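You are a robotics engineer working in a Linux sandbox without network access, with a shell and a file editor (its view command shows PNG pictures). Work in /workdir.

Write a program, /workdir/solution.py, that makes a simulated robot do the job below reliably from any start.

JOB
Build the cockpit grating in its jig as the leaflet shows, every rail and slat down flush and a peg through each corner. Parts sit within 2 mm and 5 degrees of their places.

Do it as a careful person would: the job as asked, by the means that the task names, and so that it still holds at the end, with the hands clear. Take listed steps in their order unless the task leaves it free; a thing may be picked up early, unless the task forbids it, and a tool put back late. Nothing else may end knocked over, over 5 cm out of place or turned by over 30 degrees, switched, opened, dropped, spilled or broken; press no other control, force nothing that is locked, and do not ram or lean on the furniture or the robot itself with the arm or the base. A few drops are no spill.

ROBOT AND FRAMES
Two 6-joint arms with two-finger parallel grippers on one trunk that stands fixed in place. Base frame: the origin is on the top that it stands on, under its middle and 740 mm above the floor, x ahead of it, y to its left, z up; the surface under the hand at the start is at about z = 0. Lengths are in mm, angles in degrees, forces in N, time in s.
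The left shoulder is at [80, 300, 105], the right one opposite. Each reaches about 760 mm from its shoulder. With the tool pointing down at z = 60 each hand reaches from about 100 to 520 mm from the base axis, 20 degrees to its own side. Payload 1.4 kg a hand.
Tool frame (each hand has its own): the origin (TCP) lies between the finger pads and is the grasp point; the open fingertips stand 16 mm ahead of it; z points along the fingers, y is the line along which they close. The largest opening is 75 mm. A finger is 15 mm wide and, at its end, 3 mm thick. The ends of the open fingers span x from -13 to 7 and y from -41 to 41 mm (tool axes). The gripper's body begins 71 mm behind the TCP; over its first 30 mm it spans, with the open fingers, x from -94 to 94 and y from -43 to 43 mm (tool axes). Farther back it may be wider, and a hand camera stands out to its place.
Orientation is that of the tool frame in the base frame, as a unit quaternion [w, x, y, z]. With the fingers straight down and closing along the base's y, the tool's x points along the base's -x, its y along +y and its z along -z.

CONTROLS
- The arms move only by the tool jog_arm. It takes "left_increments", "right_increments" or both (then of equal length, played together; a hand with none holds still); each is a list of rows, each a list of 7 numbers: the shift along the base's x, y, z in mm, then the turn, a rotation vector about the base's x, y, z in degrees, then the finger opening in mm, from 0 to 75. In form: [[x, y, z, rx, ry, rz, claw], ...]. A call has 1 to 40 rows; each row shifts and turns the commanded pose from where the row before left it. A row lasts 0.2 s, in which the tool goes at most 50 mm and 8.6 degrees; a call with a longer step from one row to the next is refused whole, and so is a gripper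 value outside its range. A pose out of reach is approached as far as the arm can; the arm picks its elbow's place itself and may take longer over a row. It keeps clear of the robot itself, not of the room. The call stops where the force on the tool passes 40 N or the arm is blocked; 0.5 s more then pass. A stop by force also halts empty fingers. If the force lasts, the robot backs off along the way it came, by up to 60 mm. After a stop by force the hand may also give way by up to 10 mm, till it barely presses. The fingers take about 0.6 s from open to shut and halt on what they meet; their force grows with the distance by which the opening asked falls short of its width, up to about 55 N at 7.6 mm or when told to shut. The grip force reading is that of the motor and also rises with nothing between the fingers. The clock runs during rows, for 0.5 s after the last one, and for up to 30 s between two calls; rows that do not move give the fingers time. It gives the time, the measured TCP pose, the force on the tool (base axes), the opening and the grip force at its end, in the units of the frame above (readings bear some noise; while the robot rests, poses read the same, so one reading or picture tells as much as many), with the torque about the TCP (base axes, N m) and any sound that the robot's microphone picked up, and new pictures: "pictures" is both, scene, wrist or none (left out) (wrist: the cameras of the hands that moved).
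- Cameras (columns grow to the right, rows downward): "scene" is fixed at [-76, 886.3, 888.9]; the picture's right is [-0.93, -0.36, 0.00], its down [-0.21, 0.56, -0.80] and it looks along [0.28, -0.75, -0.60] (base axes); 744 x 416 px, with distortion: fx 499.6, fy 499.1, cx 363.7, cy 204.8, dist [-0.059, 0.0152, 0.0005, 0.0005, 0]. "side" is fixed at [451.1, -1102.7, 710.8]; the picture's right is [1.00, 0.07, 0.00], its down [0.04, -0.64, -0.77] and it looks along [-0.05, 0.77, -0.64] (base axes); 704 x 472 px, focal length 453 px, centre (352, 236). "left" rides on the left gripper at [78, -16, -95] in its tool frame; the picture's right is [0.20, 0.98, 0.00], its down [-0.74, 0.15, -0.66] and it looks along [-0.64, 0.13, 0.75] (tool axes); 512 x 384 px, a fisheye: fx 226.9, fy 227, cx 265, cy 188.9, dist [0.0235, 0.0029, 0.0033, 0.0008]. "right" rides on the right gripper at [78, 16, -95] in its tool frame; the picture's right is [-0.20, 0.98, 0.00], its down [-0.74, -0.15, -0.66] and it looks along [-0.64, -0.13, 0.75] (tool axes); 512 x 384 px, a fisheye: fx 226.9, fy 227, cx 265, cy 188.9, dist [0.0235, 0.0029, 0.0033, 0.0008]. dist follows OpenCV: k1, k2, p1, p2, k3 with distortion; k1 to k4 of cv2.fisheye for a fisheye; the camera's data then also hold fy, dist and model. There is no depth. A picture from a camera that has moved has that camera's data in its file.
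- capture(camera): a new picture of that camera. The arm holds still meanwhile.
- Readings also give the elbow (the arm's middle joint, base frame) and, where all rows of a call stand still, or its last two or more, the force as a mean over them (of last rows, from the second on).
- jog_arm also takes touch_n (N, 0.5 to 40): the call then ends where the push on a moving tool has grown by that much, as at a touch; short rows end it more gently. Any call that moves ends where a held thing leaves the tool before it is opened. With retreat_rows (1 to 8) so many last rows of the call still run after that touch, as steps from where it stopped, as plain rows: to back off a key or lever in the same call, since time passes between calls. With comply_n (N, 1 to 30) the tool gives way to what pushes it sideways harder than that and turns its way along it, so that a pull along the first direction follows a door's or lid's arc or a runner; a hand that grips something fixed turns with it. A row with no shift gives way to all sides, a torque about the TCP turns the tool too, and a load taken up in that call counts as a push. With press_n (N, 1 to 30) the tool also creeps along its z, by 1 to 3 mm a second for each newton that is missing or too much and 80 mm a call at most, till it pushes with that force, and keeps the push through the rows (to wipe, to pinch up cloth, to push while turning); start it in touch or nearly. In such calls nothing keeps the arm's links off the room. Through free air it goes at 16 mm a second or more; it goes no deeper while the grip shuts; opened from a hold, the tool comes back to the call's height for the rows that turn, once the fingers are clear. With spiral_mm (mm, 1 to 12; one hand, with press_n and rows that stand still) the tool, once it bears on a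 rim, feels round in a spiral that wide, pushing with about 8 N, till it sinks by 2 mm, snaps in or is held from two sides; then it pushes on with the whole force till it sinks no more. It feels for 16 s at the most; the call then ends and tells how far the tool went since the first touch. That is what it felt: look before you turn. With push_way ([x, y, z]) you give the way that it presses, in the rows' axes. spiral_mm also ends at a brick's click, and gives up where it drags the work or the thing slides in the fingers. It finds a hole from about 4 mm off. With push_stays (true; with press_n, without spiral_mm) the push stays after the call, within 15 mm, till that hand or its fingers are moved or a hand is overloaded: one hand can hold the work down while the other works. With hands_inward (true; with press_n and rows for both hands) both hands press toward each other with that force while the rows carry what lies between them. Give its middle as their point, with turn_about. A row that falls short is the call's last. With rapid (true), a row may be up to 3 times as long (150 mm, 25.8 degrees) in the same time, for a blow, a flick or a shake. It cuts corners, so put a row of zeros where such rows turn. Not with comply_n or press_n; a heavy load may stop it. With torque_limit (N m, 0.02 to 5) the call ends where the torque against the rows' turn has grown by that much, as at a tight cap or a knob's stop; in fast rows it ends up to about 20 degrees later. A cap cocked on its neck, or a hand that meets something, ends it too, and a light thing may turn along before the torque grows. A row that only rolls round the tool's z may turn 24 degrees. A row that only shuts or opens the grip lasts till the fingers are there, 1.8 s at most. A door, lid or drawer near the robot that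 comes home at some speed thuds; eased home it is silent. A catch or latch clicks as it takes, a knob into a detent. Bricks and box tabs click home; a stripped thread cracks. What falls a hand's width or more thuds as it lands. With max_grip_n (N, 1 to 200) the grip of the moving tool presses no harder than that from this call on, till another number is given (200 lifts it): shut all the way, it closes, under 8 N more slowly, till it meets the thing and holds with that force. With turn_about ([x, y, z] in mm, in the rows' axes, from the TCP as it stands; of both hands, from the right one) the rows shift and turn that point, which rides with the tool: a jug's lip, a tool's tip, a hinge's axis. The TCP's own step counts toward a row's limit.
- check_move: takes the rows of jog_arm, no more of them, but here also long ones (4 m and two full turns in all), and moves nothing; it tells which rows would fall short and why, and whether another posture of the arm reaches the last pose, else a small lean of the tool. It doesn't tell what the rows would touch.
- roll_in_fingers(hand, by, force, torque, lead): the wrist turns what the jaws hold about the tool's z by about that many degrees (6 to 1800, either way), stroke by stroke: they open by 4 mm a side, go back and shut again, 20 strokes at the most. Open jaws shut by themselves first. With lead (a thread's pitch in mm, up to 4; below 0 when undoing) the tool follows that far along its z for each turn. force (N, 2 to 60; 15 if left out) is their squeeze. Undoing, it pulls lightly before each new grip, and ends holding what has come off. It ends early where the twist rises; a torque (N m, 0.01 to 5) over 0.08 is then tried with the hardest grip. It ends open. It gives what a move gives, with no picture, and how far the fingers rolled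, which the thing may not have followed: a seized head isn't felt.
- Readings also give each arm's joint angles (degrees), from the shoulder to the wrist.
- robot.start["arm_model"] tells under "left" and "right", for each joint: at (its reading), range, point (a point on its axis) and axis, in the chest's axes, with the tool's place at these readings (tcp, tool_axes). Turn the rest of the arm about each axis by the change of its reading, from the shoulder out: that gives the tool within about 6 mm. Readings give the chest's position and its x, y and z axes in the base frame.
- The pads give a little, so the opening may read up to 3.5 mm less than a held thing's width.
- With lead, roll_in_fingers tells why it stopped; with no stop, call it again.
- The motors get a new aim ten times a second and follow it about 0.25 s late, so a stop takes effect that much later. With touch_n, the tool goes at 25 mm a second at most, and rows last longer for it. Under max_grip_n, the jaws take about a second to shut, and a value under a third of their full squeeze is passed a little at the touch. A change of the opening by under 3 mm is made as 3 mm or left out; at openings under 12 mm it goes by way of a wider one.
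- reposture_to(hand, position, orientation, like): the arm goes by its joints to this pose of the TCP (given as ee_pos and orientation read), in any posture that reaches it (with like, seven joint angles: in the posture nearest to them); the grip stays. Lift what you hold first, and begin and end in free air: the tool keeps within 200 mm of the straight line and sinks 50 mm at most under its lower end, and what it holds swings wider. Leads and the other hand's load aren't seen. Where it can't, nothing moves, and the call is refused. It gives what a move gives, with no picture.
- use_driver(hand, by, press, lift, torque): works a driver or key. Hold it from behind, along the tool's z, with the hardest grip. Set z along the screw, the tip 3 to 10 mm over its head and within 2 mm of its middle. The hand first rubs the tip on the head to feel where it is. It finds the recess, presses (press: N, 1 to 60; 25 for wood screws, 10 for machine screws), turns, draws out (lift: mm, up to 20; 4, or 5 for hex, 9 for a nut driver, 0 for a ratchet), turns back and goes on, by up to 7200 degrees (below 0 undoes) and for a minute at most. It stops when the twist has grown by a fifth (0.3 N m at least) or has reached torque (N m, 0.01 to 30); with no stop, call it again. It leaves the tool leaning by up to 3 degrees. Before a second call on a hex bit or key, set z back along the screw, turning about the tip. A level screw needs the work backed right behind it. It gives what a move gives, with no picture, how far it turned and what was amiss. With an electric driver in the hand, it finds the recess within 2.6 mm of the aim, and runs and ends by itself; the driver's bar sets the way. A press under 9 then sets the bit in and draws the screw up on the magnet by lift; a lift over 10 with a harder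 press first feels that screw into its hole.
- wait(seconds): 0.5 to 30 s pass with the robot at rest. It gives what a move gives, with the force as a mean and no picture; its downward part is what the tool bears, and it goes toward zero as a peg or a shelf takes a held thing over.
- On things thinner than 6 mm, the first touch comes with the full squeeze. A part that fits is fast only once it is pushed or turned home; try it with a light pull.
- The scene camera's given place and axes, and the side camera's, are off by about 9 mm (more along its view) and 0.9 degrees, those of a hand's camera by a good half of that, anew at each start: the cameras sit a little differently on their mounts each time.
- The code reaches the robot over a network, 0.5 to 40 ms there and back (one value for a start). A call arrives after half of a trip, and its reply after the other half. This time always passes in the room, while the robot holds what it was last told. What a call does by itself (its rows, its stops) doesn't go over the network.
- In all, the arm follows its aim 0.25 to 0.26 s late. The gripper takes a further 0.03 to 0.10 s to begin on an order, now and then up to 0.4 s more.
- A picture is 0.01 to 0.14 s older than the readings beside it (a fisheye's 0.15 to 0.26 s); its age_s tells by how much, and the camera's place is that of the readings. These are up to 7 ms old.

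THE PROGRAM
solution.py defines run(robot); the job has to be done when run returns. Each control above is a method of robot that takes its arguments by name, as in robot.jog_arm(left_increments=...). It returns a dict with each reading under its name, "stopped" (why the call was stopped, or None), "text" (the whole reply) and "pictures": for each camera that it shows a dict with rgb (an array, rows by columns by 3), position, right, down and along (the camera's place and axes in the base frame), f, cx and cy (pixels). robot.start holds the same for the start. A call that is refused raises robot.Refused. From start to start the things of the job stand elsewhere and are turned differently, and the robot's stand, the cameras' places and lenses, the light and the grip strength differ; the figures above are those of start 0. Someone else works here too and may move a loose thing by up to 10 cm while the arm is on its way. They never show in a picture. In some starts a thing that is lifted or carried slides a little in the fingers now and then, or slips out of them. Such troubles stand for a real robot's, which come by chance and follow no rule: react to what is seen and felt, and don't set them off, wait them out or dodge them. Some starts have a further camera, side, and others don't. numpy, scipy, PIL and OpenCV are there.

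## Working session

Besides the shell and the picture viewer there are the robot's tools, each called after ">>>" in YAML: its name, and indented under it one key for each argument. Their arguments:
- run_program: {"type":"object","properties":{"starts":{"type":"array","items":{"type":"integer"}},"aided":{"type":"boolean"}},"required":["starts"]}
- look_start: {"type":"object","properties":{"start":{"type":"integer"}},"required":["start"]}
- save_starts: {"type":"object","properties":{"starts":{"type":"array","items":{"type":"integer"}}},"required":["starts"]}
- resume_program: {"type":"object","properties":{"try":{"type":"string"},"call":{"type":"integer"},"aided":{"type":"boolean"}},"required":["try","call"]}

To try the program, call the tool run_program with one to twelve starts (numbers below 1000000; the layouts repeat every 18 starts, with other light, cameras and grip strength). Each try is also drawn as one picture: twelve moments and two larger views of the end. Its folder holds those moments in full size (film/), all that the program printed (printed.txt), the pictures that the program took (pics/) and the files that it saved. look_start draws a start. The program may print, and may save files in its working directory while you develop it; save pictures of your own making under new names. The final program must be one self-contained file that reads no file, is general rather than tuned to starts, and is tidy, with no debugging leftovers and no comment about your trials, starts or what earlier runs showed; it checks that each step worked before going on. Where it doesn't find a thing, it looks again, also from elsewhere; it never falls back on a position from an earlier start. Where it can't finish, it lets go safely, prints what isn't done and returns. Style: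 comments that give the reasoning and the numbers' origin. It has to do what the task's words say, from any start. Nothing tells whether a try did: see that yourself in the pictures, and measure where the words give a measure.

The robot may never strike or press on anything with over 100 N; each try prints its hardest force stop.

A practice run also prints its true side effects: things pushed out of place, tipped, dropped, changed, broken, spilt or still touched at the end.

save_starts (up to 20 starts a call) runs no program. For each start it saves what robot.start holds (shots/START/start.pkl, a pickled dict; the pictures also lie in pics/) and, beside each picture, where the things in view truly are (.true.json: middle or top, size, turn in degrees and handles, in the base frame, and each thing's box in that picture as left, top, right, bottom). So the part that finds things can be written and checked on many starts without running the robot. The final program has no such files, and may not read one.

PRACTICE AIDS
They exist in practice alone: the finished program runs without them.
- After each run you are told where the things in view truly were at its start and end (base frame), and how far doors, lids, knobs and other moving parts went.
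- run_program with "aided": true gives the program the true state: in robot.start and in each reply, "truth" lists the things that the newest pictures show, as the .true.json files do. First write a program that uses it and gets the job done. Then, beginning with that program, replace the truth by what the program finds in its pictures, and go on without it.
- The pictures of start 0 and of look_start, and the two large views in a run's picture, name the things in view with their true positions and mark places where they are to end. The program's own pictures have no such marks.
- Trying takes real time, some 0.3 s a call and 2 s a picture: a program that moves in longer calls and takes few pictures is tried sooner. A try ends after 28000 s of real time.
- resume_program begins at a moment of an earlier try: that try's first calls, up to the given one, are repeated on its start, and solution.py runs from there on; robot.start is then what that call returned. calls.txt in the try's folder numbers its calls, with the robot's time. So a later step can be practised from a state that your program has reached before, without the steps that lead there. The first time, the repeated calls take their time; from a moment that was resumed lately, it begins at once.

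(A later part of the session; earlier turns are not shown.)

```bash
cd /workdir && cat src/40_scene.py src/45_search.py
```

```text
# ---------------------------------------------------------------- what is believed about the bench

class Load:
    """A part in a hand: its pose in the frame of the hand's camera, and that pose's covariance."""

    def __init__(self, thing, mount, hold, width):
        self.thing, self.grasp, self.width = thing, inverse(mount) @ hold, width
        # A long rail weighs 1.3 N, by how far it pulls the arm down.
        self.weight = 6.8e-6 * np.prod(thing.shape.hi - thing.shape.lo)
        self.doubt = np.diag(spread(1.0, 0.8) ** 2)
        # Between flat pads it can pivot, and slide two ways.
        moves = [inverse(mount) @ motion(twist, TIP) @ hold for twist in np.diag(spread([0, 7, 0], [6, 0, 3]))]
        slides = np.array([twist_between(self.grasp, T, apply(self.grasp, thing.middle)) for T in moves])
        self.slide = slides.T @ slides

    def enter(self, view, doubt):
        """Put the part where the view should show it, and give this covariance in the base's axes."""
        self.thing.T = view.T @ self.grasp
        turn = np.kron(np.eye(2), view.T[:3, :3])
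        return turn @ doubt @ turn.T

    def learn(self, view, covariance):
        turn = np.kron(np.eye(2), view.T[:3, :3])
        self.grasp, self.doubt = inverse(view.T) @ self.thing.T, turn.T @ covariance @ turn

    def follow_slide(self, view, things):
        """Take it that the part has slid in the fingers if that explains the picture clearly better."""
        def fit(doubt, tries):
            covariance = block_diag(1e-12 * np.eye(6), self.enter(view, doubt))
            return view.best_fit([self.thing], covariance, [*things, self.thing], [self.thing], tries)

        self.doubt = self.doubt + np.diag(spread(0.1, 0.1) ** 2)
        still = fit(self.doubt, 1)
        if not still or still.agreement(self.thing)[0] < 0.7:
            slid = fit(self.doubt + self.slide, 6)
            if slid and slid.agreement(self.thing)[0] > 0.6 and slid.support > 1.5 * max(still.support if still else 0, 0) + 4:
                self.learn(view, 4 * slid.covariance[6:, 6:])


class Scene:
    """One Kalman filter over both arms' calibrations and the poses of all things at rest."""
    # What the calibration leaves unexplained in a camera's pose, anew in each picture.
    JITTER = spread(0.12, 0.4)

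    def __init__(self):
        self.calibrations = {hand: Calibration(hand) for hand in HANDS}
        self.things, self.bench = [], None
        self.P = np.diag(np.tile(Calibration.SPREAD, len(HANDS)) ** 2)

    def span(self, item):
        """Where a hand's or a thing's unknowns stand in the state."""
        size = len(Calibration.SPREAD)
        if item in HANDS:
            return np.arange(size) + size * HANDS.index(item)
        return np.arange(6) + size * len(HANDS) + 6 * self.things.index(item)

    def add(self, thing, doubt):
        self.things.append(thing)
        self.P = np.pad(self.P, (0, 6))
        self.loosen(thing, doubt)
        return thing

    def remove(self, thing):
        self.P = np.delete(np.delete(self.P, self.span(thing), 0), self.span(thing), 1)
        self.things.remove(thing)

    def loosen(self, thing, doubt):
        """Allow that the thing has moved by about this much."""
        self.P[self.span(thing), self.span(thing)] += doubt ** 2

    def tie(self, thing, anchor, doubt):
        """Take it that the thing is where it is believed to be, relative to another, within this much."""
        ride = np.eye(len(self.P))
        lever = np.block([[np.eye(3), np.zeros((3, 3))], [np.cross(np.eye(3), thing.centre - anchor.centre).T, np.eye(3)]])
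        ride[self.span(thing)] = lever @ ride[self.span(anchor)]
        self.P = ride @ self.P @ ride.T
        self.loosen(thing, doubt)

    def of_kind(self, *kinds):
        return [thing for thing in self.things if thing.kind in kinds]

    @property
    def jig(self):
        return next(iter(self.of_kind(JIG)), None)

    def on_jig(self, thing):
        """Whether some of a thing lies within the jig's outline and above its board."""
        x, y, z = apply(inverse(self.jig.T) @ thing.T, thing.shape.skin()).T
        half = self.jig.shape.hi - 8
        return bool(((abs(x) < half[0]) & (abs(y) < half[1]) & (z > BOARD_TOP)).any())

    def in_the_way(self, thing):
        return self.on_jig(thing) or thing.kind in BARS and np.sort(thing.corners[:, 2])[3] > 8

    def absent(self, kind):
        return KIT[kind] - len(self.of_kind(kind))

    def step(self, change):
        for hand, calibration in self.calibrations.items():
            calibration.values += change[self.span(hand)]
        for thing in self.things:
            thing.T = motion(change[self.span(thing)], thing.centre) @ thing.T

    def measure(self, H, miss, noise):
        """The plain Kalman update for H @ state = miss."""
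        gain = np.linalg.solve(H @ self.P @ H.T + np.diag(noise ** 2), H @ self.P).T
        self.step(gain @ miss)
        self.P -= gain @ H @ self.P
        self.P = (self.P + self.P.T) / 2

    def learn_mount(self, hand, lens, tips, opening):
        """The fingertips' pixels tie the camera to the fingers."""
        calibration = self.calibrations[hand]
        points = (FINGER_APEX + [0, opening / 2, 0]) * [[1, -1, 1], [1, 1, 1]]

        def pixels(values):
            return lens.project(apply(inverse(calibration.mount(values)), points)).ravel()

        H = np.zeros((4, len(self.P)))
        steps = Calibration.SPREAD * 1e-3
        H[:, self.span(hand)] = np.array([pixels(calibration.values + step) - pixels(calibration.values)
                                          for step in np.diag(steps)]).T / steps
        self.measure(H, tips.ravel() - pixels(calibration.values), np.full(4, 0.7))

    def slopes(self, view, targets):
        """How the twists of the view's camera and of the targets follow from the state."""
        H = np.zeros((6 + 6 * len(targets), len(self.P)))
        H[:6, self.span(view.calibration.hand)] = view.calibration.camera_slopes(view.q, view.way)
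        for k, thing in enumerate(targets):
            H[np.arange(6) + 6 * k + 6, self.span(thing)] = 1
        return H

    def place_roughly(self, view, thing, T, noise):
        """Learn that the view, with its pose as it stands, shows the thing about at T."""
        H = self.slopes(view, [thing])
        carried = np.r_[H[:3], H[3:6] + np.cross(H[:3].T, thing.centre - view.eye).T]
        self.measure(H[6:] - carried, twist_between(thing.T, T, thing.centre), noise)

    def observe(self, view, load=None, tries=1, slack=1.0):
        """Fit a view, the load of its hand included, and learn from it if it bears the belief out."""
        view.reset()
        # The test for a slide takes the camera's pose as given.
        if load and slack == 1:
            load.follow_slide(view, self.things)
        targets = [thing for thing in self.things if view.sight_of(thing) > 0.02]
        riders = [load.thing] if load else []
        H = self.slopes(view, targets)
        prior = H @ self.P @ H.T
        prior[:6, :6] += np.diag((slack * self.JITTER) ** 2)
        n, joint = len(prior), prior
        if load:
            joint = block_diag(prior, load.enter(view, load.doubt))
        before = [thing.T for thing in targets]
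        view.edges = view.best_fit(targets + riders, joint, self.things + riders, riders, tries) if len(joint) > 6 else None
        for thing, T in zip(targets, before):
            thing.T = T
        if view.edges and view.edges.support > 0:
            gain = np.linalg.solve(prior, H @ self.P).T
            self.step(gain @ view.edges.twists[:n])
            self.P -= gain @ (prior - view.edges.covariance[:n, :n]) @ gain.T
            self.P = (self.P + self.P.T) / 2
            if load:
                load.learn(view, view.edges.covariance[n:, n:])
            return True
        return False
# ---------------------------------------------------------------- finding things

class Chart:
    """A grid over all of the bench that the arms can reach."""
    LOW, HIGH = np.array([-250.0, -1150]), np.array([1000.0, 1150])

    def __init__(self, cell):
        self.cell, self.size = cell, tuple(((self.HIGH - self.LOW) / cell).astype(int))

    def xy(self):
        return self.LOW + self.cell * np.moveaxis(np.indices(self.size), 0, -1)

    def index(self, points):
        cells = np.nan_to_num((points[..., :2] - self.LOW) / self.cell + 0.5).astype(int)
        return cells[..., 0].clip(0, self.size[0] - 1), cells[..., 1].clip(0, self.size[1] - 1)

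    def fill(self, image, points, value):
        """Set the cells under the convex hull of these points."""
        corners = ((points[:, :2] - self.LOW) / self.cell * 16)[:, ::-1].round().astype(np.int32)
        return cv2.fillConvexPoly(image, cv2.convexHull(corners), float(value), shift=4)

    def outline(self, points):
        return self.fill(np.zeros(self.size, np.uint8), points, 1) > 0

    def grow(self, image, by):
        size = 2 * round(by / self.cell) + 1
        disc = cv2.getStructuringElement(cv2.MORPH_ELLIPSE, (size, size))
        return cv2.dilate(image.astype(np.float32), disc).astype(image.dtype)

    def paint(self, views, stuff, heights, screens=()):
        """For each cell how much it looks like this stuff at all of these heights; 0.5 where unseen.

        What stands upright covers its cell at each height, whereas its slanted image beside the cell
        doesn't. Near views from above count most. Screens are tall things that hide the bench.
        """
        total, weights = np.zeros(self.size), np.zeros(self.size)
        for view in views:
            near = np.nonzero(np.hypot(*np.moveaxis(self.xy - view.eye[:2], -1, 0)) < 1.9 * view.eye[2])
            value, weight = 1.0, 1.0
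            for z in heights:
                points = np.c_[self.xy[near], np.full(len(near[0]), z)]
                pixels = view.project(points)
                value = np.minimum(value, look_up(view.stuff[stuff], pixels) / 255)
                weight = weight * ramp(view.margin(pixels), 2, 6)
            distance = np.linalg.norm(points - view.eye, axis=1)
            if screens:
                weight *= cast(screens, view.eye, (points - view.eye) / distance[:, None])[2] < 0
            weight *= (view.eye[2] / distance) ** 3 * (350 / distance) ** 2
            total[near] += weight * value
            weights[near] += weight
        return (total + 0.5e-3) / (weights + 1e-3)

    def match(self, layers, centres, template, angles):
        """Lay a template on each centre at each angle; the best score (0 to 1) of each, and its pose.

        A template's rows are x, y, layer and weight, which is negative where the layer is to be empty.
        """
        cells = np.flatnonzero(centres)
        weights = (template[:, 3] / np.abs(template[:, 3]).sum()).astype(np.float32)
        flat = np.array(layers, np.float32).ravel() - 0.5
        scores = np.zeros((len(angles), len(cells)))
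        for row, angle in zip(scores, angles):
            steps = (template[:, :2] @ rot_z(angle)[:2, :2].T / self.cell).round()
            offsets = (steps @ [self.size[1], 1] + template[:, 2] * centres.size).astype(int)
            row += 0.5 + flat.take(cells[:, None] + offsets, mode="clip") @ weights
        places = np.c_[self.xy.reshape(-1, 2)[cells], 0 * cells]
        return scores.max(0), pose(rot_z(angles[scores.argmax(0)]), places)


def group(xs, ys, weight, layer=0):
    """Rows of a template that share this weight."""
    points = np.array(list(itertools.product(xs, ys)), float)
    return np.c_[points, np.tile([layer, weight / len(points)], (len(points), 1))]


def oblong(length, width, gap):
    """The template of an oblong whose edges are tested `gap` inside and outside."""
    x, y, both = length / 2, width / 2, np.array([-1, 1])
    along, across = np.linspace(gap - x, x - gap, 14), np.linspace(gap - y, y - gap, 3)
    return np.concatenate([group(along, across, 0.3), group(along, both * (y + gap), -0.3),
                           *(group(both * (x + k * gap), across, -np.sign(k) * 0.1) for k in (-2.5, -1, 1, 2.5))])


def disc(radius):
    ring = Dowel.ring(np.arange(8) * np.pi / 4)[:, :2]
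    return np.concatenate([np.c_[ring * radius * share, np.tile([0, weight], (8, 1))]
                           for share, weight in ((0, 0.5), (0.45, 1), (1.7, -1.2))])


def sight_jig(view):
    """How well one view shows the jig's board, and where it seems to lie."""
    chart = Chart(8.0)
    board = chart.paint([view], IS_PALE, [BOARD_TOP])
    centres = cv2.blur(board, (15, 15)) > 0.6
    if not centres.any():
        return 0.0, None
    scores, poses = chart.match([board], centres, oblong(*2 * SHAPES[JIG].hi[:2], 16), np.arange(-90, 90, 3) * DEG)
    return scores.max(), poses[scores.argmax()]


def align_jig(view, T):
    """Tilt and shift the jig till its board covers the pale pixels, by breeding from the best draws.

    An uncalibrated camera is some degrees off, too far for the edges to be told from their neighbours'.
    """
    v, u = (k * 5 for k in np.nonzero(view.free[::5, ::5] > 3))
    rays = view.rays(np.c_[u, v])

    def inside(poses, rays):
        """How far within the board's outline each ray meets its plane."""
        eye, rays = apply(inverse(poses), view.eye)[..., None, :], rays @ poses[..., :3, :3]
        at = eye + rays * (BOARD_TOP - eye[..., 2:]) / np.minimum(rays[..., 2:], -1e-3)
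        return (SHAPES[JIG].hi[:2] - np.abs(at[..., :2])).min(-1)

    near = np.abs(inside(T, rays)) < 60
    pale = view.stuff[IS_PALE][v[near], u[near]] / 255 - 0.4
    rng = np.random.default_rng(0)
    scale = spread(5, [20, 20, 25])
    mean, covariance = np.zeros(6), np.diag(scale ** 2)
    for _ in range(14):
        draws = rng.multivariate_normal(mean, covariance, 300)
        poses = T @ pose(rot_x(draws[:, 0]) @ rot_y(draws[:, 1]) @ rot_z(draws[:, 2]), draws[:, 3:])
        best = np.argsort(((draws / scale) ** 2).sum(1) - ramp(inside(poses, rays[near]), -5, 5) @ pale)[:45]
        covariance = (draws[best] - mean).T @ (draws[best] - mean) / len(best)
        mean = draws[best].mean(0)
    return poses[best[0]]


ON_THE_BENCH = spread([0.03, 0.03, 2.5], [3, 3, 0.1])
# The pictures bear out 0.7 to 1 of the edges of a thing that is there, and up to 0.45 of one that isn't.
SURE = 0.55


def calibrate_on_jig(scene, views):
    """Find the jig and, from it, both arms' errors."""
    sightings = [sight_jig(view) for view in views]
    for k in np.argsort([-score for score, _ in sightings]):
        view, (score, T) = views[k], sightings[k]
        if score < 0.72:
            break
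        T = align_jig(view, T)
        trial = Thing(JIG, T)
        if confirm(scene, [view], trial, spread(1.5, [4, 4, 10])) < 0.5:
            continue
        if not scene.jig:
            scene.add(Thing(JIG, pose(rot_z(heading(T)), T[:3, 3] * [1, 1, 0])), ON_THE_BENCH * [1, 1, 10, 30, 30, 1])
        jig = scene.jig
        seen = inverse(view.T) @ trial.T @ pose(rot_z(np.pi * (trial.T[:3, 0] @ jig.T[:3, 0] < 0)))
        for _ in range(2):
            view.reset()
            scene.place_roughly(view, jig, view.T @ seen, spread(2.0, 8.0))
        scene.observe(view, tries=2)


def confirm(scene, views, thing, doubt):
    """Fit a supposed thing to the views that show it best; the share of its edges that they bear out."""
    covariance, matched, count = np.diag(doubt ** 2), 0.0, 0
    others = [other for other in scene.things if other.kind != JIG or thing.kind != JIG]
    for view in sorted(views, key=lambda view: -view.sight_of(thing))[:3]:
        T = view.T
        edges = view.best_fit([thing], block_diag(np.diag(spread(0.1, 0.7) ** 2), covariance), [*others, thing])
        view.T = T
        if edges:
            covariance = edges.covariance[6:, 6:]
            share, n = edges.agreement(thing)
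            matched, count = matched + share * n, count + n
    return matched / (count + 5)


def find_leaflet(scene, views):
    """The card leans back, so its template has a row of points on each of several levels."""
    chart, levels = Chart(8.0), np.array([12, 60, 110, 160])
    ground = np.maximum(chart.paint(views, IS_BENCH, [0]), chart.grow(chart.outline(scene.jig.corners), 8))
    layers = [chart.paint(views, IS_PAPER, [z]) for z in levels] + [ground]
    half, back = SHAPES[LEAFLET].hi[1], levels * LEAFLET_LEAN[0, 2] / LEAFLET_LEAN[2, 2]
    along, beside = np.linspace(15 - half, half - 15, 12), np.array([-20 - half, 20 + half])
    template = np.concatenate([group([x], ys, weight, k) for k, x in enumerate(back)
                               for ys, weight in ((along, 1), (beside, -0.7))]
                              + [group([-12], along, 1, len(levels)), group([12], along, -1, len(levels))])
    centres = (layers[0] > 0.5) & chart.grow(layers[-1] > 0.6, 30)
    if centres.any():
        scores, poses = chart.match(layers, centres, template, np.arange(0, 360, 3) * DEG)
        if scores.max() > 0.66:
            # The template is least sure of the card's place along its length.
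            trials = [Thing(LEAFLET, poses[scores.argmax()] @ shift(y=y) @ LEAFLET_LEAN) for y in (0, 20, -20)]
            shares = [confirm(scene, views, trial, spread([0.3, 0.3, 2], [8, 10, 1])) for trial in trials]
            scene.add(trials[np.argmax(shares)], spread(0.4, [3, 3, 1]))


def find_bench(scene, views):
    """The outline of the blue patch round the jig. The benches next to it hold wooden things too."""
    chart = Chart(8.0)
    blue = (chart.paint(views, IS_BENCH, [0], scene.of_kind(LEAFLET)) > 0.7) | chart.outline(scene.jig.corners)
    blue = ~chart.grow(~blue, 8)
    _, labels, stats, _ = cv2.connectedComponentsWithStats(blue.astype(np.uint8))
    largest = labels == 1 + stats[1:, cv2.CC_STAT_AREA].argmax()
    scene.bench = cv2.convexHull(chart.xy[largest].astype(np.float32))[:, 0]


def hole_is_dark(views, rack, x):
    """An empty hole shows under half of the brightness of the wood beside it, a peg in it more."""
    points, trial = apply(rack.T, np.array([[x, 0, 20], [x - 14, 0, 20], [x + 14, 0, 20]])), Thing(PEG, rack.T @ shift(x))
    ratios, weights = [0.0], [0.05]
    for view in views:
        hole, *beside = look_up(view.rgb[..., 1], view.project(points)).astype(float)
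        ratios.append(min(1, hole / max(*beside, 1)))
        weights.append(view.sight_of(trial) ** 3 * (view.margin(view.project(points)).min() > 3))
    return np.average(ratios, weights=weights) < 0.55


def find_parts(scene, views, fallen=False):
    """Look for the things of the kit that are absent, in what the known ones leave unexplained.

    Any scrap of wood passes for a lying peg, so these are sought only when one may have `fallen`.
    Returns the places where something wooden seems to be that couldn't be made out.
    """
    chart, screens, unclear = Chart(2.5), scene.of_kind(LEAFLET), []
    board, bench = chart.outline(scene.jig.corners), chart.outline(scene.bench)
    stops = np.any([chart.outline(apply(scene.jig.T, box_corners(lo, hi)))
                    for lo, hi in zip(SHAPES[JIG].los[1:], SHAPES[JIG].his[1:])], axis=0)

    def candidates(kinds, heights, least):
        """Score, kind, size, place and the resting poses of that size, for all that matches a template."""
        layer = np.where(board, chart.paint(views, IS_TEAK, np.add(heights, BOARD_TOP)),
                         chart.paint(views, IS_WOOD, heights, screens))
        known = chart.grow(np.any([stops, ~bench] + [chart.outline(thing.corners) for thing in scene.things
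                                                     if thing.kind != JIG], axis=0), 3)
        layer[known] = np.minimum(layer[known], 0.4)
        centres = (layer > 0.55) & ~known
        for kind in kinds if centres.any() else ():
            rests = resting_poses(kind)[:1] if max(heights) > BAR_HEIGHT else resting_poses(kind)[kind == PEG:]
            sizes = [tuple(np.ptp(Thing(kind, T).corners, axis=0)[:2].round()) for T in rests]
            for size in set(sizes):
                template = oblong(*size, 4.0 if size[1] > 15 else 3.0) if size[0] > size[1] else disc(size[0] / 2)
                scores, poses = chart.match([layer], centres, template, np.arange(0, 180, 2.5) * DEG)
                poses[:, 2, 3] = BOARD_TOP * board[centres]
                options = [T for T, own in zip(rests, sizes) if own == size]
                yield from ((score, kind, size, T, options) for score, T in zip(scores, poses) if score > least)

    def search(kinds, heights, least, doubt):
        kinds = [kind for kind in kinds if scene.absent(kind)]
        found = sorted(candidates(kinds, heights, least), key=lambda entry: -entry[0]) if kinds else []
        while found:
            # All kinds and postures that explain this patch about as well are rivals for it.
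            best, kind, _, T, options = found[0]
            patch, rivals = chart.grow(chart.outline(Thing(kind, T @ options[0]).corners), 5), {}
            here = [patch[chart.index(entry[3][:3, 3])] for entry in found]
            for score, kind, size, T, options in itertools.compress(found, here):
                if score > best - 0.05:
                    rivals.setdefault((kind, size), [Thing(kind, T @ rest) for rest in options])
            trials = sum(rivals.values(), [])
            shares = [confirm(scene, views, trial, doubt) + 0.04 * (trial.T[2, 2] > 0.9) for trial in trials]
            winner, sure = trials[np.argmax(shares)], max(shares) > SURE
            if sure:
                scene.add(winner, ON_THE_BENCH)
            else:
                unclear.append(winner.centre)
            found = [entry for entry, inside in zip(found, here)
                     if scene.absent(entry[1]) and not (inside and (sure or entry[1:3] in rivals))]

    search((*BARS, RACK), (5, 15), 0.75, ON_THE_BENCH)
    for rack, x in itertools.product(scene.of_kind(RACK), RACK_HOLES):
        peg = Thing(PEG, rack.T @ shift(x, 0, RACK_FLOOR))
        if scene.absent(PEG) and all(other.distance(peg.centre[None]) > 3 for other in scene.of_kind(PEG)):
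            if not hole_is_dark(views, rack, x):
                scene.add(peg, ON_THE_BENCH)
    search([PEG], (7, 17, 27), 0.68, 2 * ON_THE_BENCH)
    if fallen:
        search([PEG], (6,), 0.75, ON_THE_BENCH * [1, 1, 4, 1, 1, 1])
    return [place for place in unclear if min(thing.distance(place[None]) for thing in scene.things) > 5]


def mark_new_teak(scene, view):
    """Teak that no known thing accounts for speaks for another bar, any other colour against it, the rest neither way."""
    v, u = np.indices(view.hidden.shape)[:, ::2, ::2]
    materials = cast(scene.things, view.eye, view.rays(np.c_[u.ravel(), v.ravel()]))[1] // len(SHADES)
    known = np.isin(materials, (TEAK, RED)).reshape(u.shape).astype(np.uint8)
    known = cv2.resize(cv2.dilate(known, np.ones((3, 3), np.uint8)), view.hidden.shape[::-1])
    view.stuff[IS_NEW] = np.minimum(view.stuff[IS_TEAK], 255 - 127 * known)


def lowered(room, places, half_length):
    """The poses in which level bars at these places come to bear on something on both sides of their middle."""
    along = np.linspace(8, half_length - 10, 8)
    left, right = (room.coarse[room.COARSE.index(apply(places, np.outer(along, [sign, 0, 0])))] for sign in (-1, 1))
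    slopes = ((right[:, None] - left[..., None]) / (along + along[:, None])).reshape(len(places), -1)
    heights = np.repeat(left, len(along), 1) + slopes * np.repeat(along, len(along))
    bearing = np.arange(len(places)), heights.argmax(1)
    return shift(z=heights[bearing]) @ places @ pose(rot_y(-np.arctan(slopes[bearing])))


def find_fallen(scene, views, kind):
    """Look for a bar that has come to rest across other things, with any face up."""
    room, chart, half, level = Room(scene), Room.COARSE, SHAPES[kind].hi[0], 5
    for view in views:
        mark_new_teak(scene, view)
    evidence = np.array([chart.paint(views, IS_NEW, [z], scene.of_kind(LEAFLET)) for z in range(0, 75, level)]) - 0.5
    evidence[:, ~chart.outline(scene.bench)] = -0.5
    # Its middle is among the places with the most evidence within half its length.
    near = cv2.GaussianBlur(np.maximum(evidence, 0).mean(0), (0, 0), half / 2 / chart.cell)
    middles = chart.xy.reshape(-1, 2)[np.argsort(-near.ravel())[:2000]]
    core = np.array(list(itertools.product(np.linspace(3 - half, half - 3, 20), (-7, 7), (4, 16))))
    poses, scores = [], []
    for angle in np.arange(0, 180, 3) * DEG:
        poses.append(lowered(room, pose(rot_z(angle), np.c_[middles, np.zeros(len(middles))]), half))
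        points = apply(poses[-1], core)
        scores.append(evidence[(points[..., 2] / level).round().astype(int).clip(0, len(evidence) - 1),
                               *chart.index(points)].mean(1))
    poses, scores, trials = np.concatenate(poses), np.concatenate(scores), []
    ends = apply(poses, np.array([[-half, 0, 0], [half, 0, 0]]))
    while len(trials) < 5 * len(resting_poses(kind)) and scores.max() > 0.02:
        trials += [Thing(kind, poses[scores.argmax()] @ rest) for rest in resting_poses(kind)]
        scores[np.linalg.norm(ends - ends[scores.argmax()], axis=2).max(1) < 16] = 0
    shares = [confirm(scene, views, trial, spread([3, 3, 2.5], 3.5)) for trial in trials]
    if trials and max(shares) > SURE:
        scene.add(trials[np.argmax(shares)], spread(1.0, 1.5))
```

```bash
cd /workdir && cat src/50_arm.py src/55_room.py
```

```text
# ---------------------------------------------------------------- driving an arm

class Mishap(Exception):
    """A step didn't go as planned; the job goes on from what is then seen."""


class Arm:
    """One arm: what it was told, what it reads and what it holds.

    The joints are springs with dry friction. A joint that moves trails its `aim` by its
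    friction, and it gives under weight; that `sag` is learnt on the way.
    """
    PLAY = 0.12 * DEG                                              # a joint's smallest useful step
    STIFFNESS = np.array([80, 80, 80, 10, 10, 10]) * 1e3           # N mm a radian, from pressing on the jig

    def __init__(self, robot, calibration):
        self.robot, self.calibration, self.hand = robot, calibration, calibration.hand
        self.reply = robot.start
        self.q = read_joints(self.reply, self.hand)
        self.aim, self.way, self.sag = self.q.copy(), np.zeros(6), np.zeros(6)
        self.claw, self.load, self.retreat = min(self.opening, 75.0), None, None
        # By how much the last picture showed the hand to be off its calibrated pose; it holds nearby.
        self.drift = np.eye(4)

    @property
    def opening(self):
        return self.reply[self.hand + "_grip_width"]

    @property
    def tool(self):
        return self.drift @ self.calibration.tool(self.q, self.way)

    @property
    def hold(self):
        """The load's pose in the tool frame."""
        return self.calibration.mount() @ self.load.grasp

    def joints(self, T):
        """The readings at this tool pose, once the backlash is taken up on the way there."""
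        T = inverse(self.drift) @ T
        step = self.calibration.joints(T, self.way) - self.q
        return self.calibration.joints(T, np.where(np.abs(step) > self.PLAY, np.sign(step), self.way))

    def friction(self, q):
        """How far each joint trails a slow aim; the shoulder's friction grows with the torque on it."""
        torque = abs(self.calibration.gravity_torque(q)[0] + Calibration.MEAN_TORQUE[0])
        return np.array([0.22, 0.21 + 0.05 * torque, 0.37, 0.25, 0.3, 0.22]) * DEG

    def lift(self, q):
        """What to add to an aim against the weight of the arm and of its load."""
        if not self.load:
            return self.sag
        middle = apply(self.calibration.tool(q) @ self.hold, self.load.thing.middle)
        return self.sag + self.strain(q, middle, (0, 0, self.load.weight))

    def play(self, aims, claw=None):
        """Run a row for each of these commanded joint angles."""
        if not np.isfinite(aims).all():
            raise Mishap("a pose is out of reach")
        self.claw = self.claw if claw is None else float(claw)
        chain = [self.aim]
        for aim in np.clip(aims, JOINT_MIN - 1.5 * DEG, JOINT_MAX + 1.5 * DEG):
            chain += list(np.linspace(chain[-1], aim, 2 + int(self.length([chain[-1], aim], 46, 8)[0]))[1:])
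        for first in range(0, len(chain) - 1, 40):
            chunk = chain[first:first + 41]
            rows = [[*twist[3:].tolist(), *(twist[:3] / DEG).tolist(), self.claw] for twist in self.twists(chunk)]
            self.reply = self.robot.jog_arm(**{self.hand + "_increments": rows})
            self.follow_backlash(np.array(chunk), read_joints(self.reply, self.hand))
            cut_short = self.reply["stopped"] or re.search("out of reach|would meet", self.reply["text"])
            # After a stop the robot goes on from where it is.
            self.aim = self.q.copy() if cut_short else chunk[-1]
            if self.load and self.opening < self.load.width - 5:
                raise Mishap(f"the {self.load.thing.kind} slipped out")
            if cut_short:
                self.retreat = chain[max(0, first + np.abs(chunk - self.q).max(1).argmin() - 2)]
                raise Mishap("the arm was stopped")

    def back_off(self):
        """After a stop, go back a little along the way that led to it."""
        retreat, self.retreat = self.retreat, None
        if retreat is not None:
            self.follow([retreat], 12)

    def twists(self, points):
        poses = forward(self.hand, np.array(points))
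        return np.array([twist_between(a, b, a[:3, 3]) for a, b in zip(poses, poses[1:])])

    def length(self, points, stride, turn):
        """How many rows of so many millimetres and degrees each step between these joint angles takes."""
        return (np.linalg.norm(self.twists(points).reshape(-1, 2, 3), axis=2) / [turn * DEG, stride]).max(1)

    def follow_backlash(self, aims, end):
        """Note the sense in which each joint moved last on its way to `end`."""
        trail, slack = [self.q], 1.8 * self.friction(end)
        for aim in aims[1:-1] - self.lift(end):
            trail.append(np.clip(trail[-1], aim - slack, aim + slack))
        for step in np.diff([*trail, end], axis=0):
            self.way = np.clip(self.way + step / self.PLAY, -1, 1)
        self.q = end

    def paced(self, points, stride):
        """Joint angles along a polyline, one for each row, eased at both ends."""
        points = np.array([self.q, *points])
        fine = np.concatenate([np.linspace(a, b, 8, endpoint=False) for a, b in zip(points, points[1:])] + [points[-1:]])
        along = np.r_[0, np.cumsum(self.length(fine, stride, min(6.5, stride / 3)) + 1e-9)]
        pace = np.r_[0.4, np.ones(max(0, int(along[-1] - 0.5))), 0.75, 0.35]
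        return np.array([np.interp(np.cumsum(pace) / pace.sum() * along[-1], along, joint) for joint in fine.T]).T

    def follow(self, points, stride=38.0, claw=None):
        """Go along a polyline of joint angles through free air, with each aim ahead by the friction."""
        if not np.isfinite(points).all():
            raise Mishap("a pose is out of reach")
        aims, q, sense, lead = [], self.q, np.zeros(6), self.aim - self.q
        for goal in self.paced(points, stride):
            sense = np.where(np.abs(goal - q) > self.PLAY, np.sign(goal - q), sense)
            q = np.where(sense * (goal - q) > 0, goal, q)
            aims.append(q + np.where(sense, self.lift(goal) + self.friction(goal) * sense, lead))
        # The joints creep on for most of a second, and a picture is a quarter of a second old.
        self.play(aims + aims[-1:] * 2, claw)
        # Most of a miss is stick and slip, which doesn't recur.
        self.sag += 0.3 * np.abs(sense) * np.clip(q - self.q, -DEG, DEG)

    def glide(self, T, stride=12.0, within=np.inf, corrections=3):
        """Go straight to a tool pose, and correct till the fingertips are within so many millimetres of it."""
        start = self.tool
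        self.follow([self.joints(blend(start, T, share)) for share in (1 / 3, 2 / 3, 1)], stride)
        for _ in range(corrections):
            if self.miss(T) > within:
                self.follow([self.joints(T)], stride)

    def miss(self, T):
        """How far the fingertips, or the corners of the load, are from where they would be at this tool pose."""
        points = apply(self.hold, self.load.thing.box) if self.load else TIP[None]
        return np.linalg.norm(apply(self.tool, points) - apply(T, points), axis=1).max()

    def strain(self, q, point, force):
        """What to add to an aim so that the hand, staying at q, pushes with this force at this point."""
        frames = links(self.hand, q)
        point = apply(frames[-1] @ inverse(self.calibration.tool(q)), point)
        return np.array([T[:3, axis] @ np.cross(point - T[:3, 3], force)
                         for T, axis in zip(frames, (2, 1, 1, 1, 0, 2))]) / self.STIFFNESS

    def work(self, steps):
        """Go through steps in touch with something: each a tool pose, a point, the force there, and its rows."""
        aims, last, lead = [self.aim], self.q, self.aim - self.q - self.lift(self.q)
        for T, point, force, rows in steps:
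            q = self.joints(T)
            strain = self.strain(q, point, force)
            # The lead over a joint's friction changes sides as far as the joint is to move or push the other way.
            friction = self.friction(q)
            lead = np.clip(lead + 3 * (q - last + strain), -friction, friction)
            aims += list(np.linspace(aims[-1], q + self.lift(q) + lead + strain, rows + 1)[1:])
            last = q
        self.play(aims[1:])

    def relax(self):
        """Stop pushing."""
        self.play(np.linspace(self.aim, self.q + self.lift(self.q), 3)[1:])

    def grip(self, claw):
        self.play([self.aim], claw)

    def raised(self, T, height):
        """This tool pose lifted, and leant outward as little as the arm's reach demands."""
        tip = apply(T, TIP)
        axis = unit(np.cross(tip - ARM_BASE[self.hand], [0, 0, 1]))
        poses = np.array([shift(z=height) @ motion(np.r_[axis * lean * DEG, 0, 0, 0], tip) @ T for lean in range(40)])
        return poses[np.argmax(np.minimum(self.calibration.spare(self.joints(poses)), DEG))]

    def view(self):
        picture = self.robot.capture(camera=self.hand)["pictures"][self.hand]
        return View(picture, self.calibration, self.q, self.way, self.opening)
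# ---------------------------------------------------------------- keeping clear of things

def finger_outline(heights):
    """Points round a finger at these values of the tool's z, with y = 0 on the pad; the inner ones come first."""
    x0, x1, thickness = (np.interp(heights, FINGER[::-1, 0], column) for column in FINGER[::-1, 1:].T)
    return np.concatenate([np.c_[x, thickness * outer, heights] for outer in (0, 1) for x in (x0, x1)])


def on_both_fingers(points, half_opening):
    points = points + np.multiply.outer(half_opening, [0, 1, 0])[..., None, :]
    return np.concatenate([points, points * [1, -1, 1]], -2)


FINGER_END = finger_outline(np.array([19.5, 16, 12, 6, 0, -7, -14, -22]))
FINGER_ROOT = finger_outline(np.array([-32, -44, -56]))
# The edges of the gripper's body, and the camera's housing, a ball of 17 mm.
HAND_BODY = np.array([(x, y, z) for z, count in ((-62, 8), (-82, 3), (-101, 4))
                      for x in np.linspace(-98, 5, count) for y in np.linspace(-46, 46, count) if x in (-98, 5) or abs(y) == 46])
CAMERA_BALL = np.r_[17 * np.eye(3), -17 * np.eye(3), [[12, 0, 12], [-40, 0, 10]]] + [0, 0, -5]
# Balls of 40 mm along the forearm and the wrist: the link, and the place in it.
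ARM_BALLS = ((2, (120, 0, 60)), (2, (180, 0, 60)), (3, (0, 0, 0)), (4, (0, 0, 0)), (5, (0, 0, -50)))
TALL = 1000


def base_gap(hand, points):
    """How far each set of points keeps out of the space round an arm's base that the robot may refuse to enter."""
    x, y, z = np.moveaxis(np.abs(points - ARM_BASE[hand] * [1, 1, 0]), -1, 0)
    return np.minimum(np.hypot(x, y) - 82, np.max([x - 50, y - 138, z - 60], axis=0)).min(-1)


class Room:
    """What the hands must keep clear of: the leaflet, a fine height map for the fingers' ends, a generous one for the rest."""
    FINE, COARSE = Chart(1.5), Chart(4.0)

    def __init__(self, scene, *without):
        self.calibrations, self.leaflets, blocks = scene.calibrations, [], []
        for thing in scene.things:
            if thing.kind == JIG:
                blocks += [apply(thing.T, box_corners(lo, hi)) for lo, hi in zip(thing.shape.los, thing.shape.his)]
            elif thing.kind == LEAFLET:
                self.leaflets.append(inverse(thing.T))
            elif thing not in without:
                blocks += self.bar_blocks(thing)
        ring = Dowel.ring(np.arange(16) * np.pi / 8)
        blocks.append(ring * 55 + [0, 0, TALL])                                 # the post between the arms
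        for base in ARM_BASE.values():
            blocks += [base * [1, 1, 0] + ring * 62 + [0, 0, TALL], base * [1, 1, 0] + box_corners([-35, -100, 0], [35, 100, 10])]
        # Other benches with things on them adjoin this one, and a wall runs behind it.
        wall = scene.bench[:, 0].max() + 25
        blocks.append(box_corners([wall, Chart.LOW[1], 0], [*Chart.HIGH, TALL]))
        self.fine, self.coarse = (self.draw(chart, blocks, scene.bench, margin)
                                  for chart, margin in ((self.FINE, 1.5), (self.COARSE, 12)))

    @staticmethod
    def bar_blocks(thing):
        """An upright part as it is, laps and all; any other as its box."""
        if thing.kind in (LONG_RAIL, SHORT_RAIL) and thing.T[2, 2] > 0.9:
            return [apply(thing.T, box_corners(lo, hi)) for lo, hi in zip(thing.shape.los, thing.shape.his)]
        return [apply(thing.T, thing.shape.skin())] if thing.kind == PEG else [thing.corners]

    @staticmethod
    def draw(chart, blocks, bench, margin):
        heights = chart.grow(chart.outline(bench), 16) * np.float32(-50) + 50
        for block in sorted(blocks, key=lambda block: block[:, 2].max()):
            chart.fill(heights, block, block[:, 2].max())
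        return chart.grow(heights, margin)

    def leaflet_gap(self, points):
        """The distance from the card and all that is behind it, less the 5 mm by which its place may be in doubt."""
        gaps = np.full(points.shape[:-2], np.inf)
        for T in self.leaflets:
            x, y, z = np.moveaxis(apply(T, points), -1, 0)
            out = np.array([-x, np.abs(y), z]).T - SHAPES[LEAFLET].hi * [0, 1, 1]
            gaps = (np.linalg.norm(np.maximum(out, 0), axis=-1) + np.minimum(out.max(-1), 0)).T.min(-1) - 5
        return gaps

    def clear(self, points, fine=False, floor=0.0):
        """The least height of each set of points over what lies under them, or its distance from the leaflet."""
        ground = self.fine[self.FINE.index(points)] if fine else self.coarse[self.COARSE.index(points)]
        return np.minimum((points[..., 2] - np.maximum(ground, floor)).min(-1), self.leaflet_gap(points))

    def hand_points(self, hand, tools, half_opening):
        body = np.r_[HAND_BODY, CAMERA_BALL + self.calibrations[hand].nominal[:3, 3]]
        return np.concatenate([apply(tools, body), apply(tools, on_both_fingers(FINGER_ROOT, half_opening))], -2)

    def headroom(self, hand, q, tools, half_opening, floor=0.0):
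        """The clearance of all of the arm but the fingers' ends."""
        frames = links(hand, q)
        balls = np.stack([apply(frames[link], place) for link, place in ARM_BALLS], -2)
        rims = np.concatenate([balls + step for step in ([30, 0, -40], [-30, 0, -40], [0, 30, -40], [0, -30, -40])], -2)
        # The arm doesn't stand in its own way.
        rims[..., 2] += 2 * TALL * (np.linalg.norm((rims - ARM_BASE[hand])[..., :2], axis=-1) < 80)
        points = np.concatenate([self.hand_points(hand, tools, half_opening), rims], -2)
        return np.minimum(self.clear(points, floor=floor), self.leaflet_gap(balls) - 38)

    def rate(self, hand, tools, widths):
        """The cost of gripping or letting go at these tool poses, infinite if impossible, and the gap for each finger."""
        calibration = self.calibrations[hand]
        costs, gaps = np.full(len(tools), np.inf), np.zeros(len(tools))
        # Leant by over 70 degrees, the hand would lie on the bench.
        at = np.flatnonzero(tools[:, 2, 2] < -0.35)
        at = at[joint_room(solve_joints(hand, tools[at])) > -8 * DEG]
        q = calibration.joints(tools[at])
        spare = calibration.spare(q)
        at, q, spare = (values[spare > 2 * DEG] for values in (at, q, spare))
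        tools, half = tools[at], np.broadcast_to(widths, len(costs))[at] / 2
        head = self.headroom(hand, q, tools, half + 6)
        cost = np.where(head > 2, 1.5 * ramp(spare, 16 * DEG, 2 * DEG) ** 2 + ramp(head, 16, 2), np.inf)
        cost += 4 * ramp(base_gap(hand, self.hand_points(hand, tools, half + 6)), 5, -15)
        # With the elbow nearly straight the hand ends up to 5 mm off its aim.
        cost += 1.5 * ramp(q[:, 2], -35 * DEG, -60 * DEG) ** 2
        # Room beside a finger and along it, the gap that this allows, and what less room would cost.
        free = self.clear(apply(tools, on_both_fingers(FINGER_END, half)), fine=True) > 1
        outer = FINGER_END[len(FINGER_END) // 2:]
        lengthwise = np.repeat([-1, 1], len(outer) // 2)[:, None] * [1, 0, 0]
        for beside, along, gap, penalty in ((4.5, 0, 3.5, np.inf), (9, 1, 5.5, 1.2), (15, 3, 9.0, 0.4)):
            free &= self.clear(apply(tools, on_both_fingers(outer + along * lengthwise, half + beside)), fine=True) > 1
            cost[~free] += penalty
            gaps[at[free]] = gap
        costs[at] = cost
        return costs, gaps

    def clearance(self, arm, q, half_opening, floor=0.0):
        """The clearance of the whole arm and of its load at these joint angles."""
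        tools = arm.calibration.tool(q)
        points = on_both_fingers(FINGER_END[::2], half_opening)
        if arm.load:
            lo, hi = arm.load.thing.shape.lo, arm.load.thing.shape.hi
            points = np.r_[points, apply(arm.hold, np.linspace(box_corners(lo, hi)[:4], box_corners(lo, hi)[4:], 11).reshape(-1, 3))]
        return np.min([self.headroom(arm.hand, q, tools, half_opening, floor), self.clear(apply(tools, points), floor=floor),
                       base_gap(arm.hand, self.hand_points(arm.hand, tools, half_opening)) + 18], axis=0)

    def route(self, arm, goal, half_opening, rng):
        """Joint angles to pass on the way to a goal: the best of many ways through two points drawn toward a high posture."""
        shares = np.clip(np.sort(rng.uniform(-0.4, 1.4, (250, 2, 6)), axis=1), 0, 1)
        together = rng.random(len(shares)) < 0.6
        shares[together] = shares[together][..., :1]
        vias = arm.q + shares * (goal - arm.q)
        high = np.c_[rng.uniform(-20, 25, len(vias)), rng.uniform(-15, 20, len(vias)), rng.uniform(-30, -5, len(vias))] * DEG
        pull = rng.random((len(vias), 1, 1)) ** 2 * rng.uniform(0.5, 1, (len(vias), 2, 1))
        vias[..., 1:4] += pull * (high[:, None] - vias[..., 1:4])
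        ways = np.concatenate([np.broadcast_to(arm.q, (len(vias), 1, 6)), vias, np.broadcast_to(goal, (len(vias), 1, 6))], 1)
        q = np.concatenate([np.linspace(ways[:, k], ways[:, k + 1], 14, axis=1) for k in range(3)], 1)
        # Someone may have stood a peg anywhere. The ends of the way are given, so no more room than theirs is asked.
        clear = self.clearance(arm, q, half_opening, floor=PEG_LENGTH)
        tips = apply(arm.calibration.tool(q), TIP)
        steps = np.linalg.norm(np.diff(tips, axis=1), axis=2) + 60 * np.abs(np.diff(q, axis=1)).max(2)
        gone = np.pad(np.cumsum(steps, axis=1), ((0, 0), (1, 0)))
        wanted = np.minimum(np.minimum(clear[:, :1] + 0.1 * gone, clear[:, -1:] + 0.1 * (gone[:, -1:] - gone)), 24)
        lack = (wanted - clear).max(1)
        # A load is carried low, so that it wouldn't fall far.
        best = np.argmin(40 * np.maximum(lack, 0) + gone[:, -1] + 3 * bool(arm.load) * tips[..., 2].mean(1))
        if lack[best] > 18:
            raise Mishap("no free way")
        return ways[best, 1:]
```

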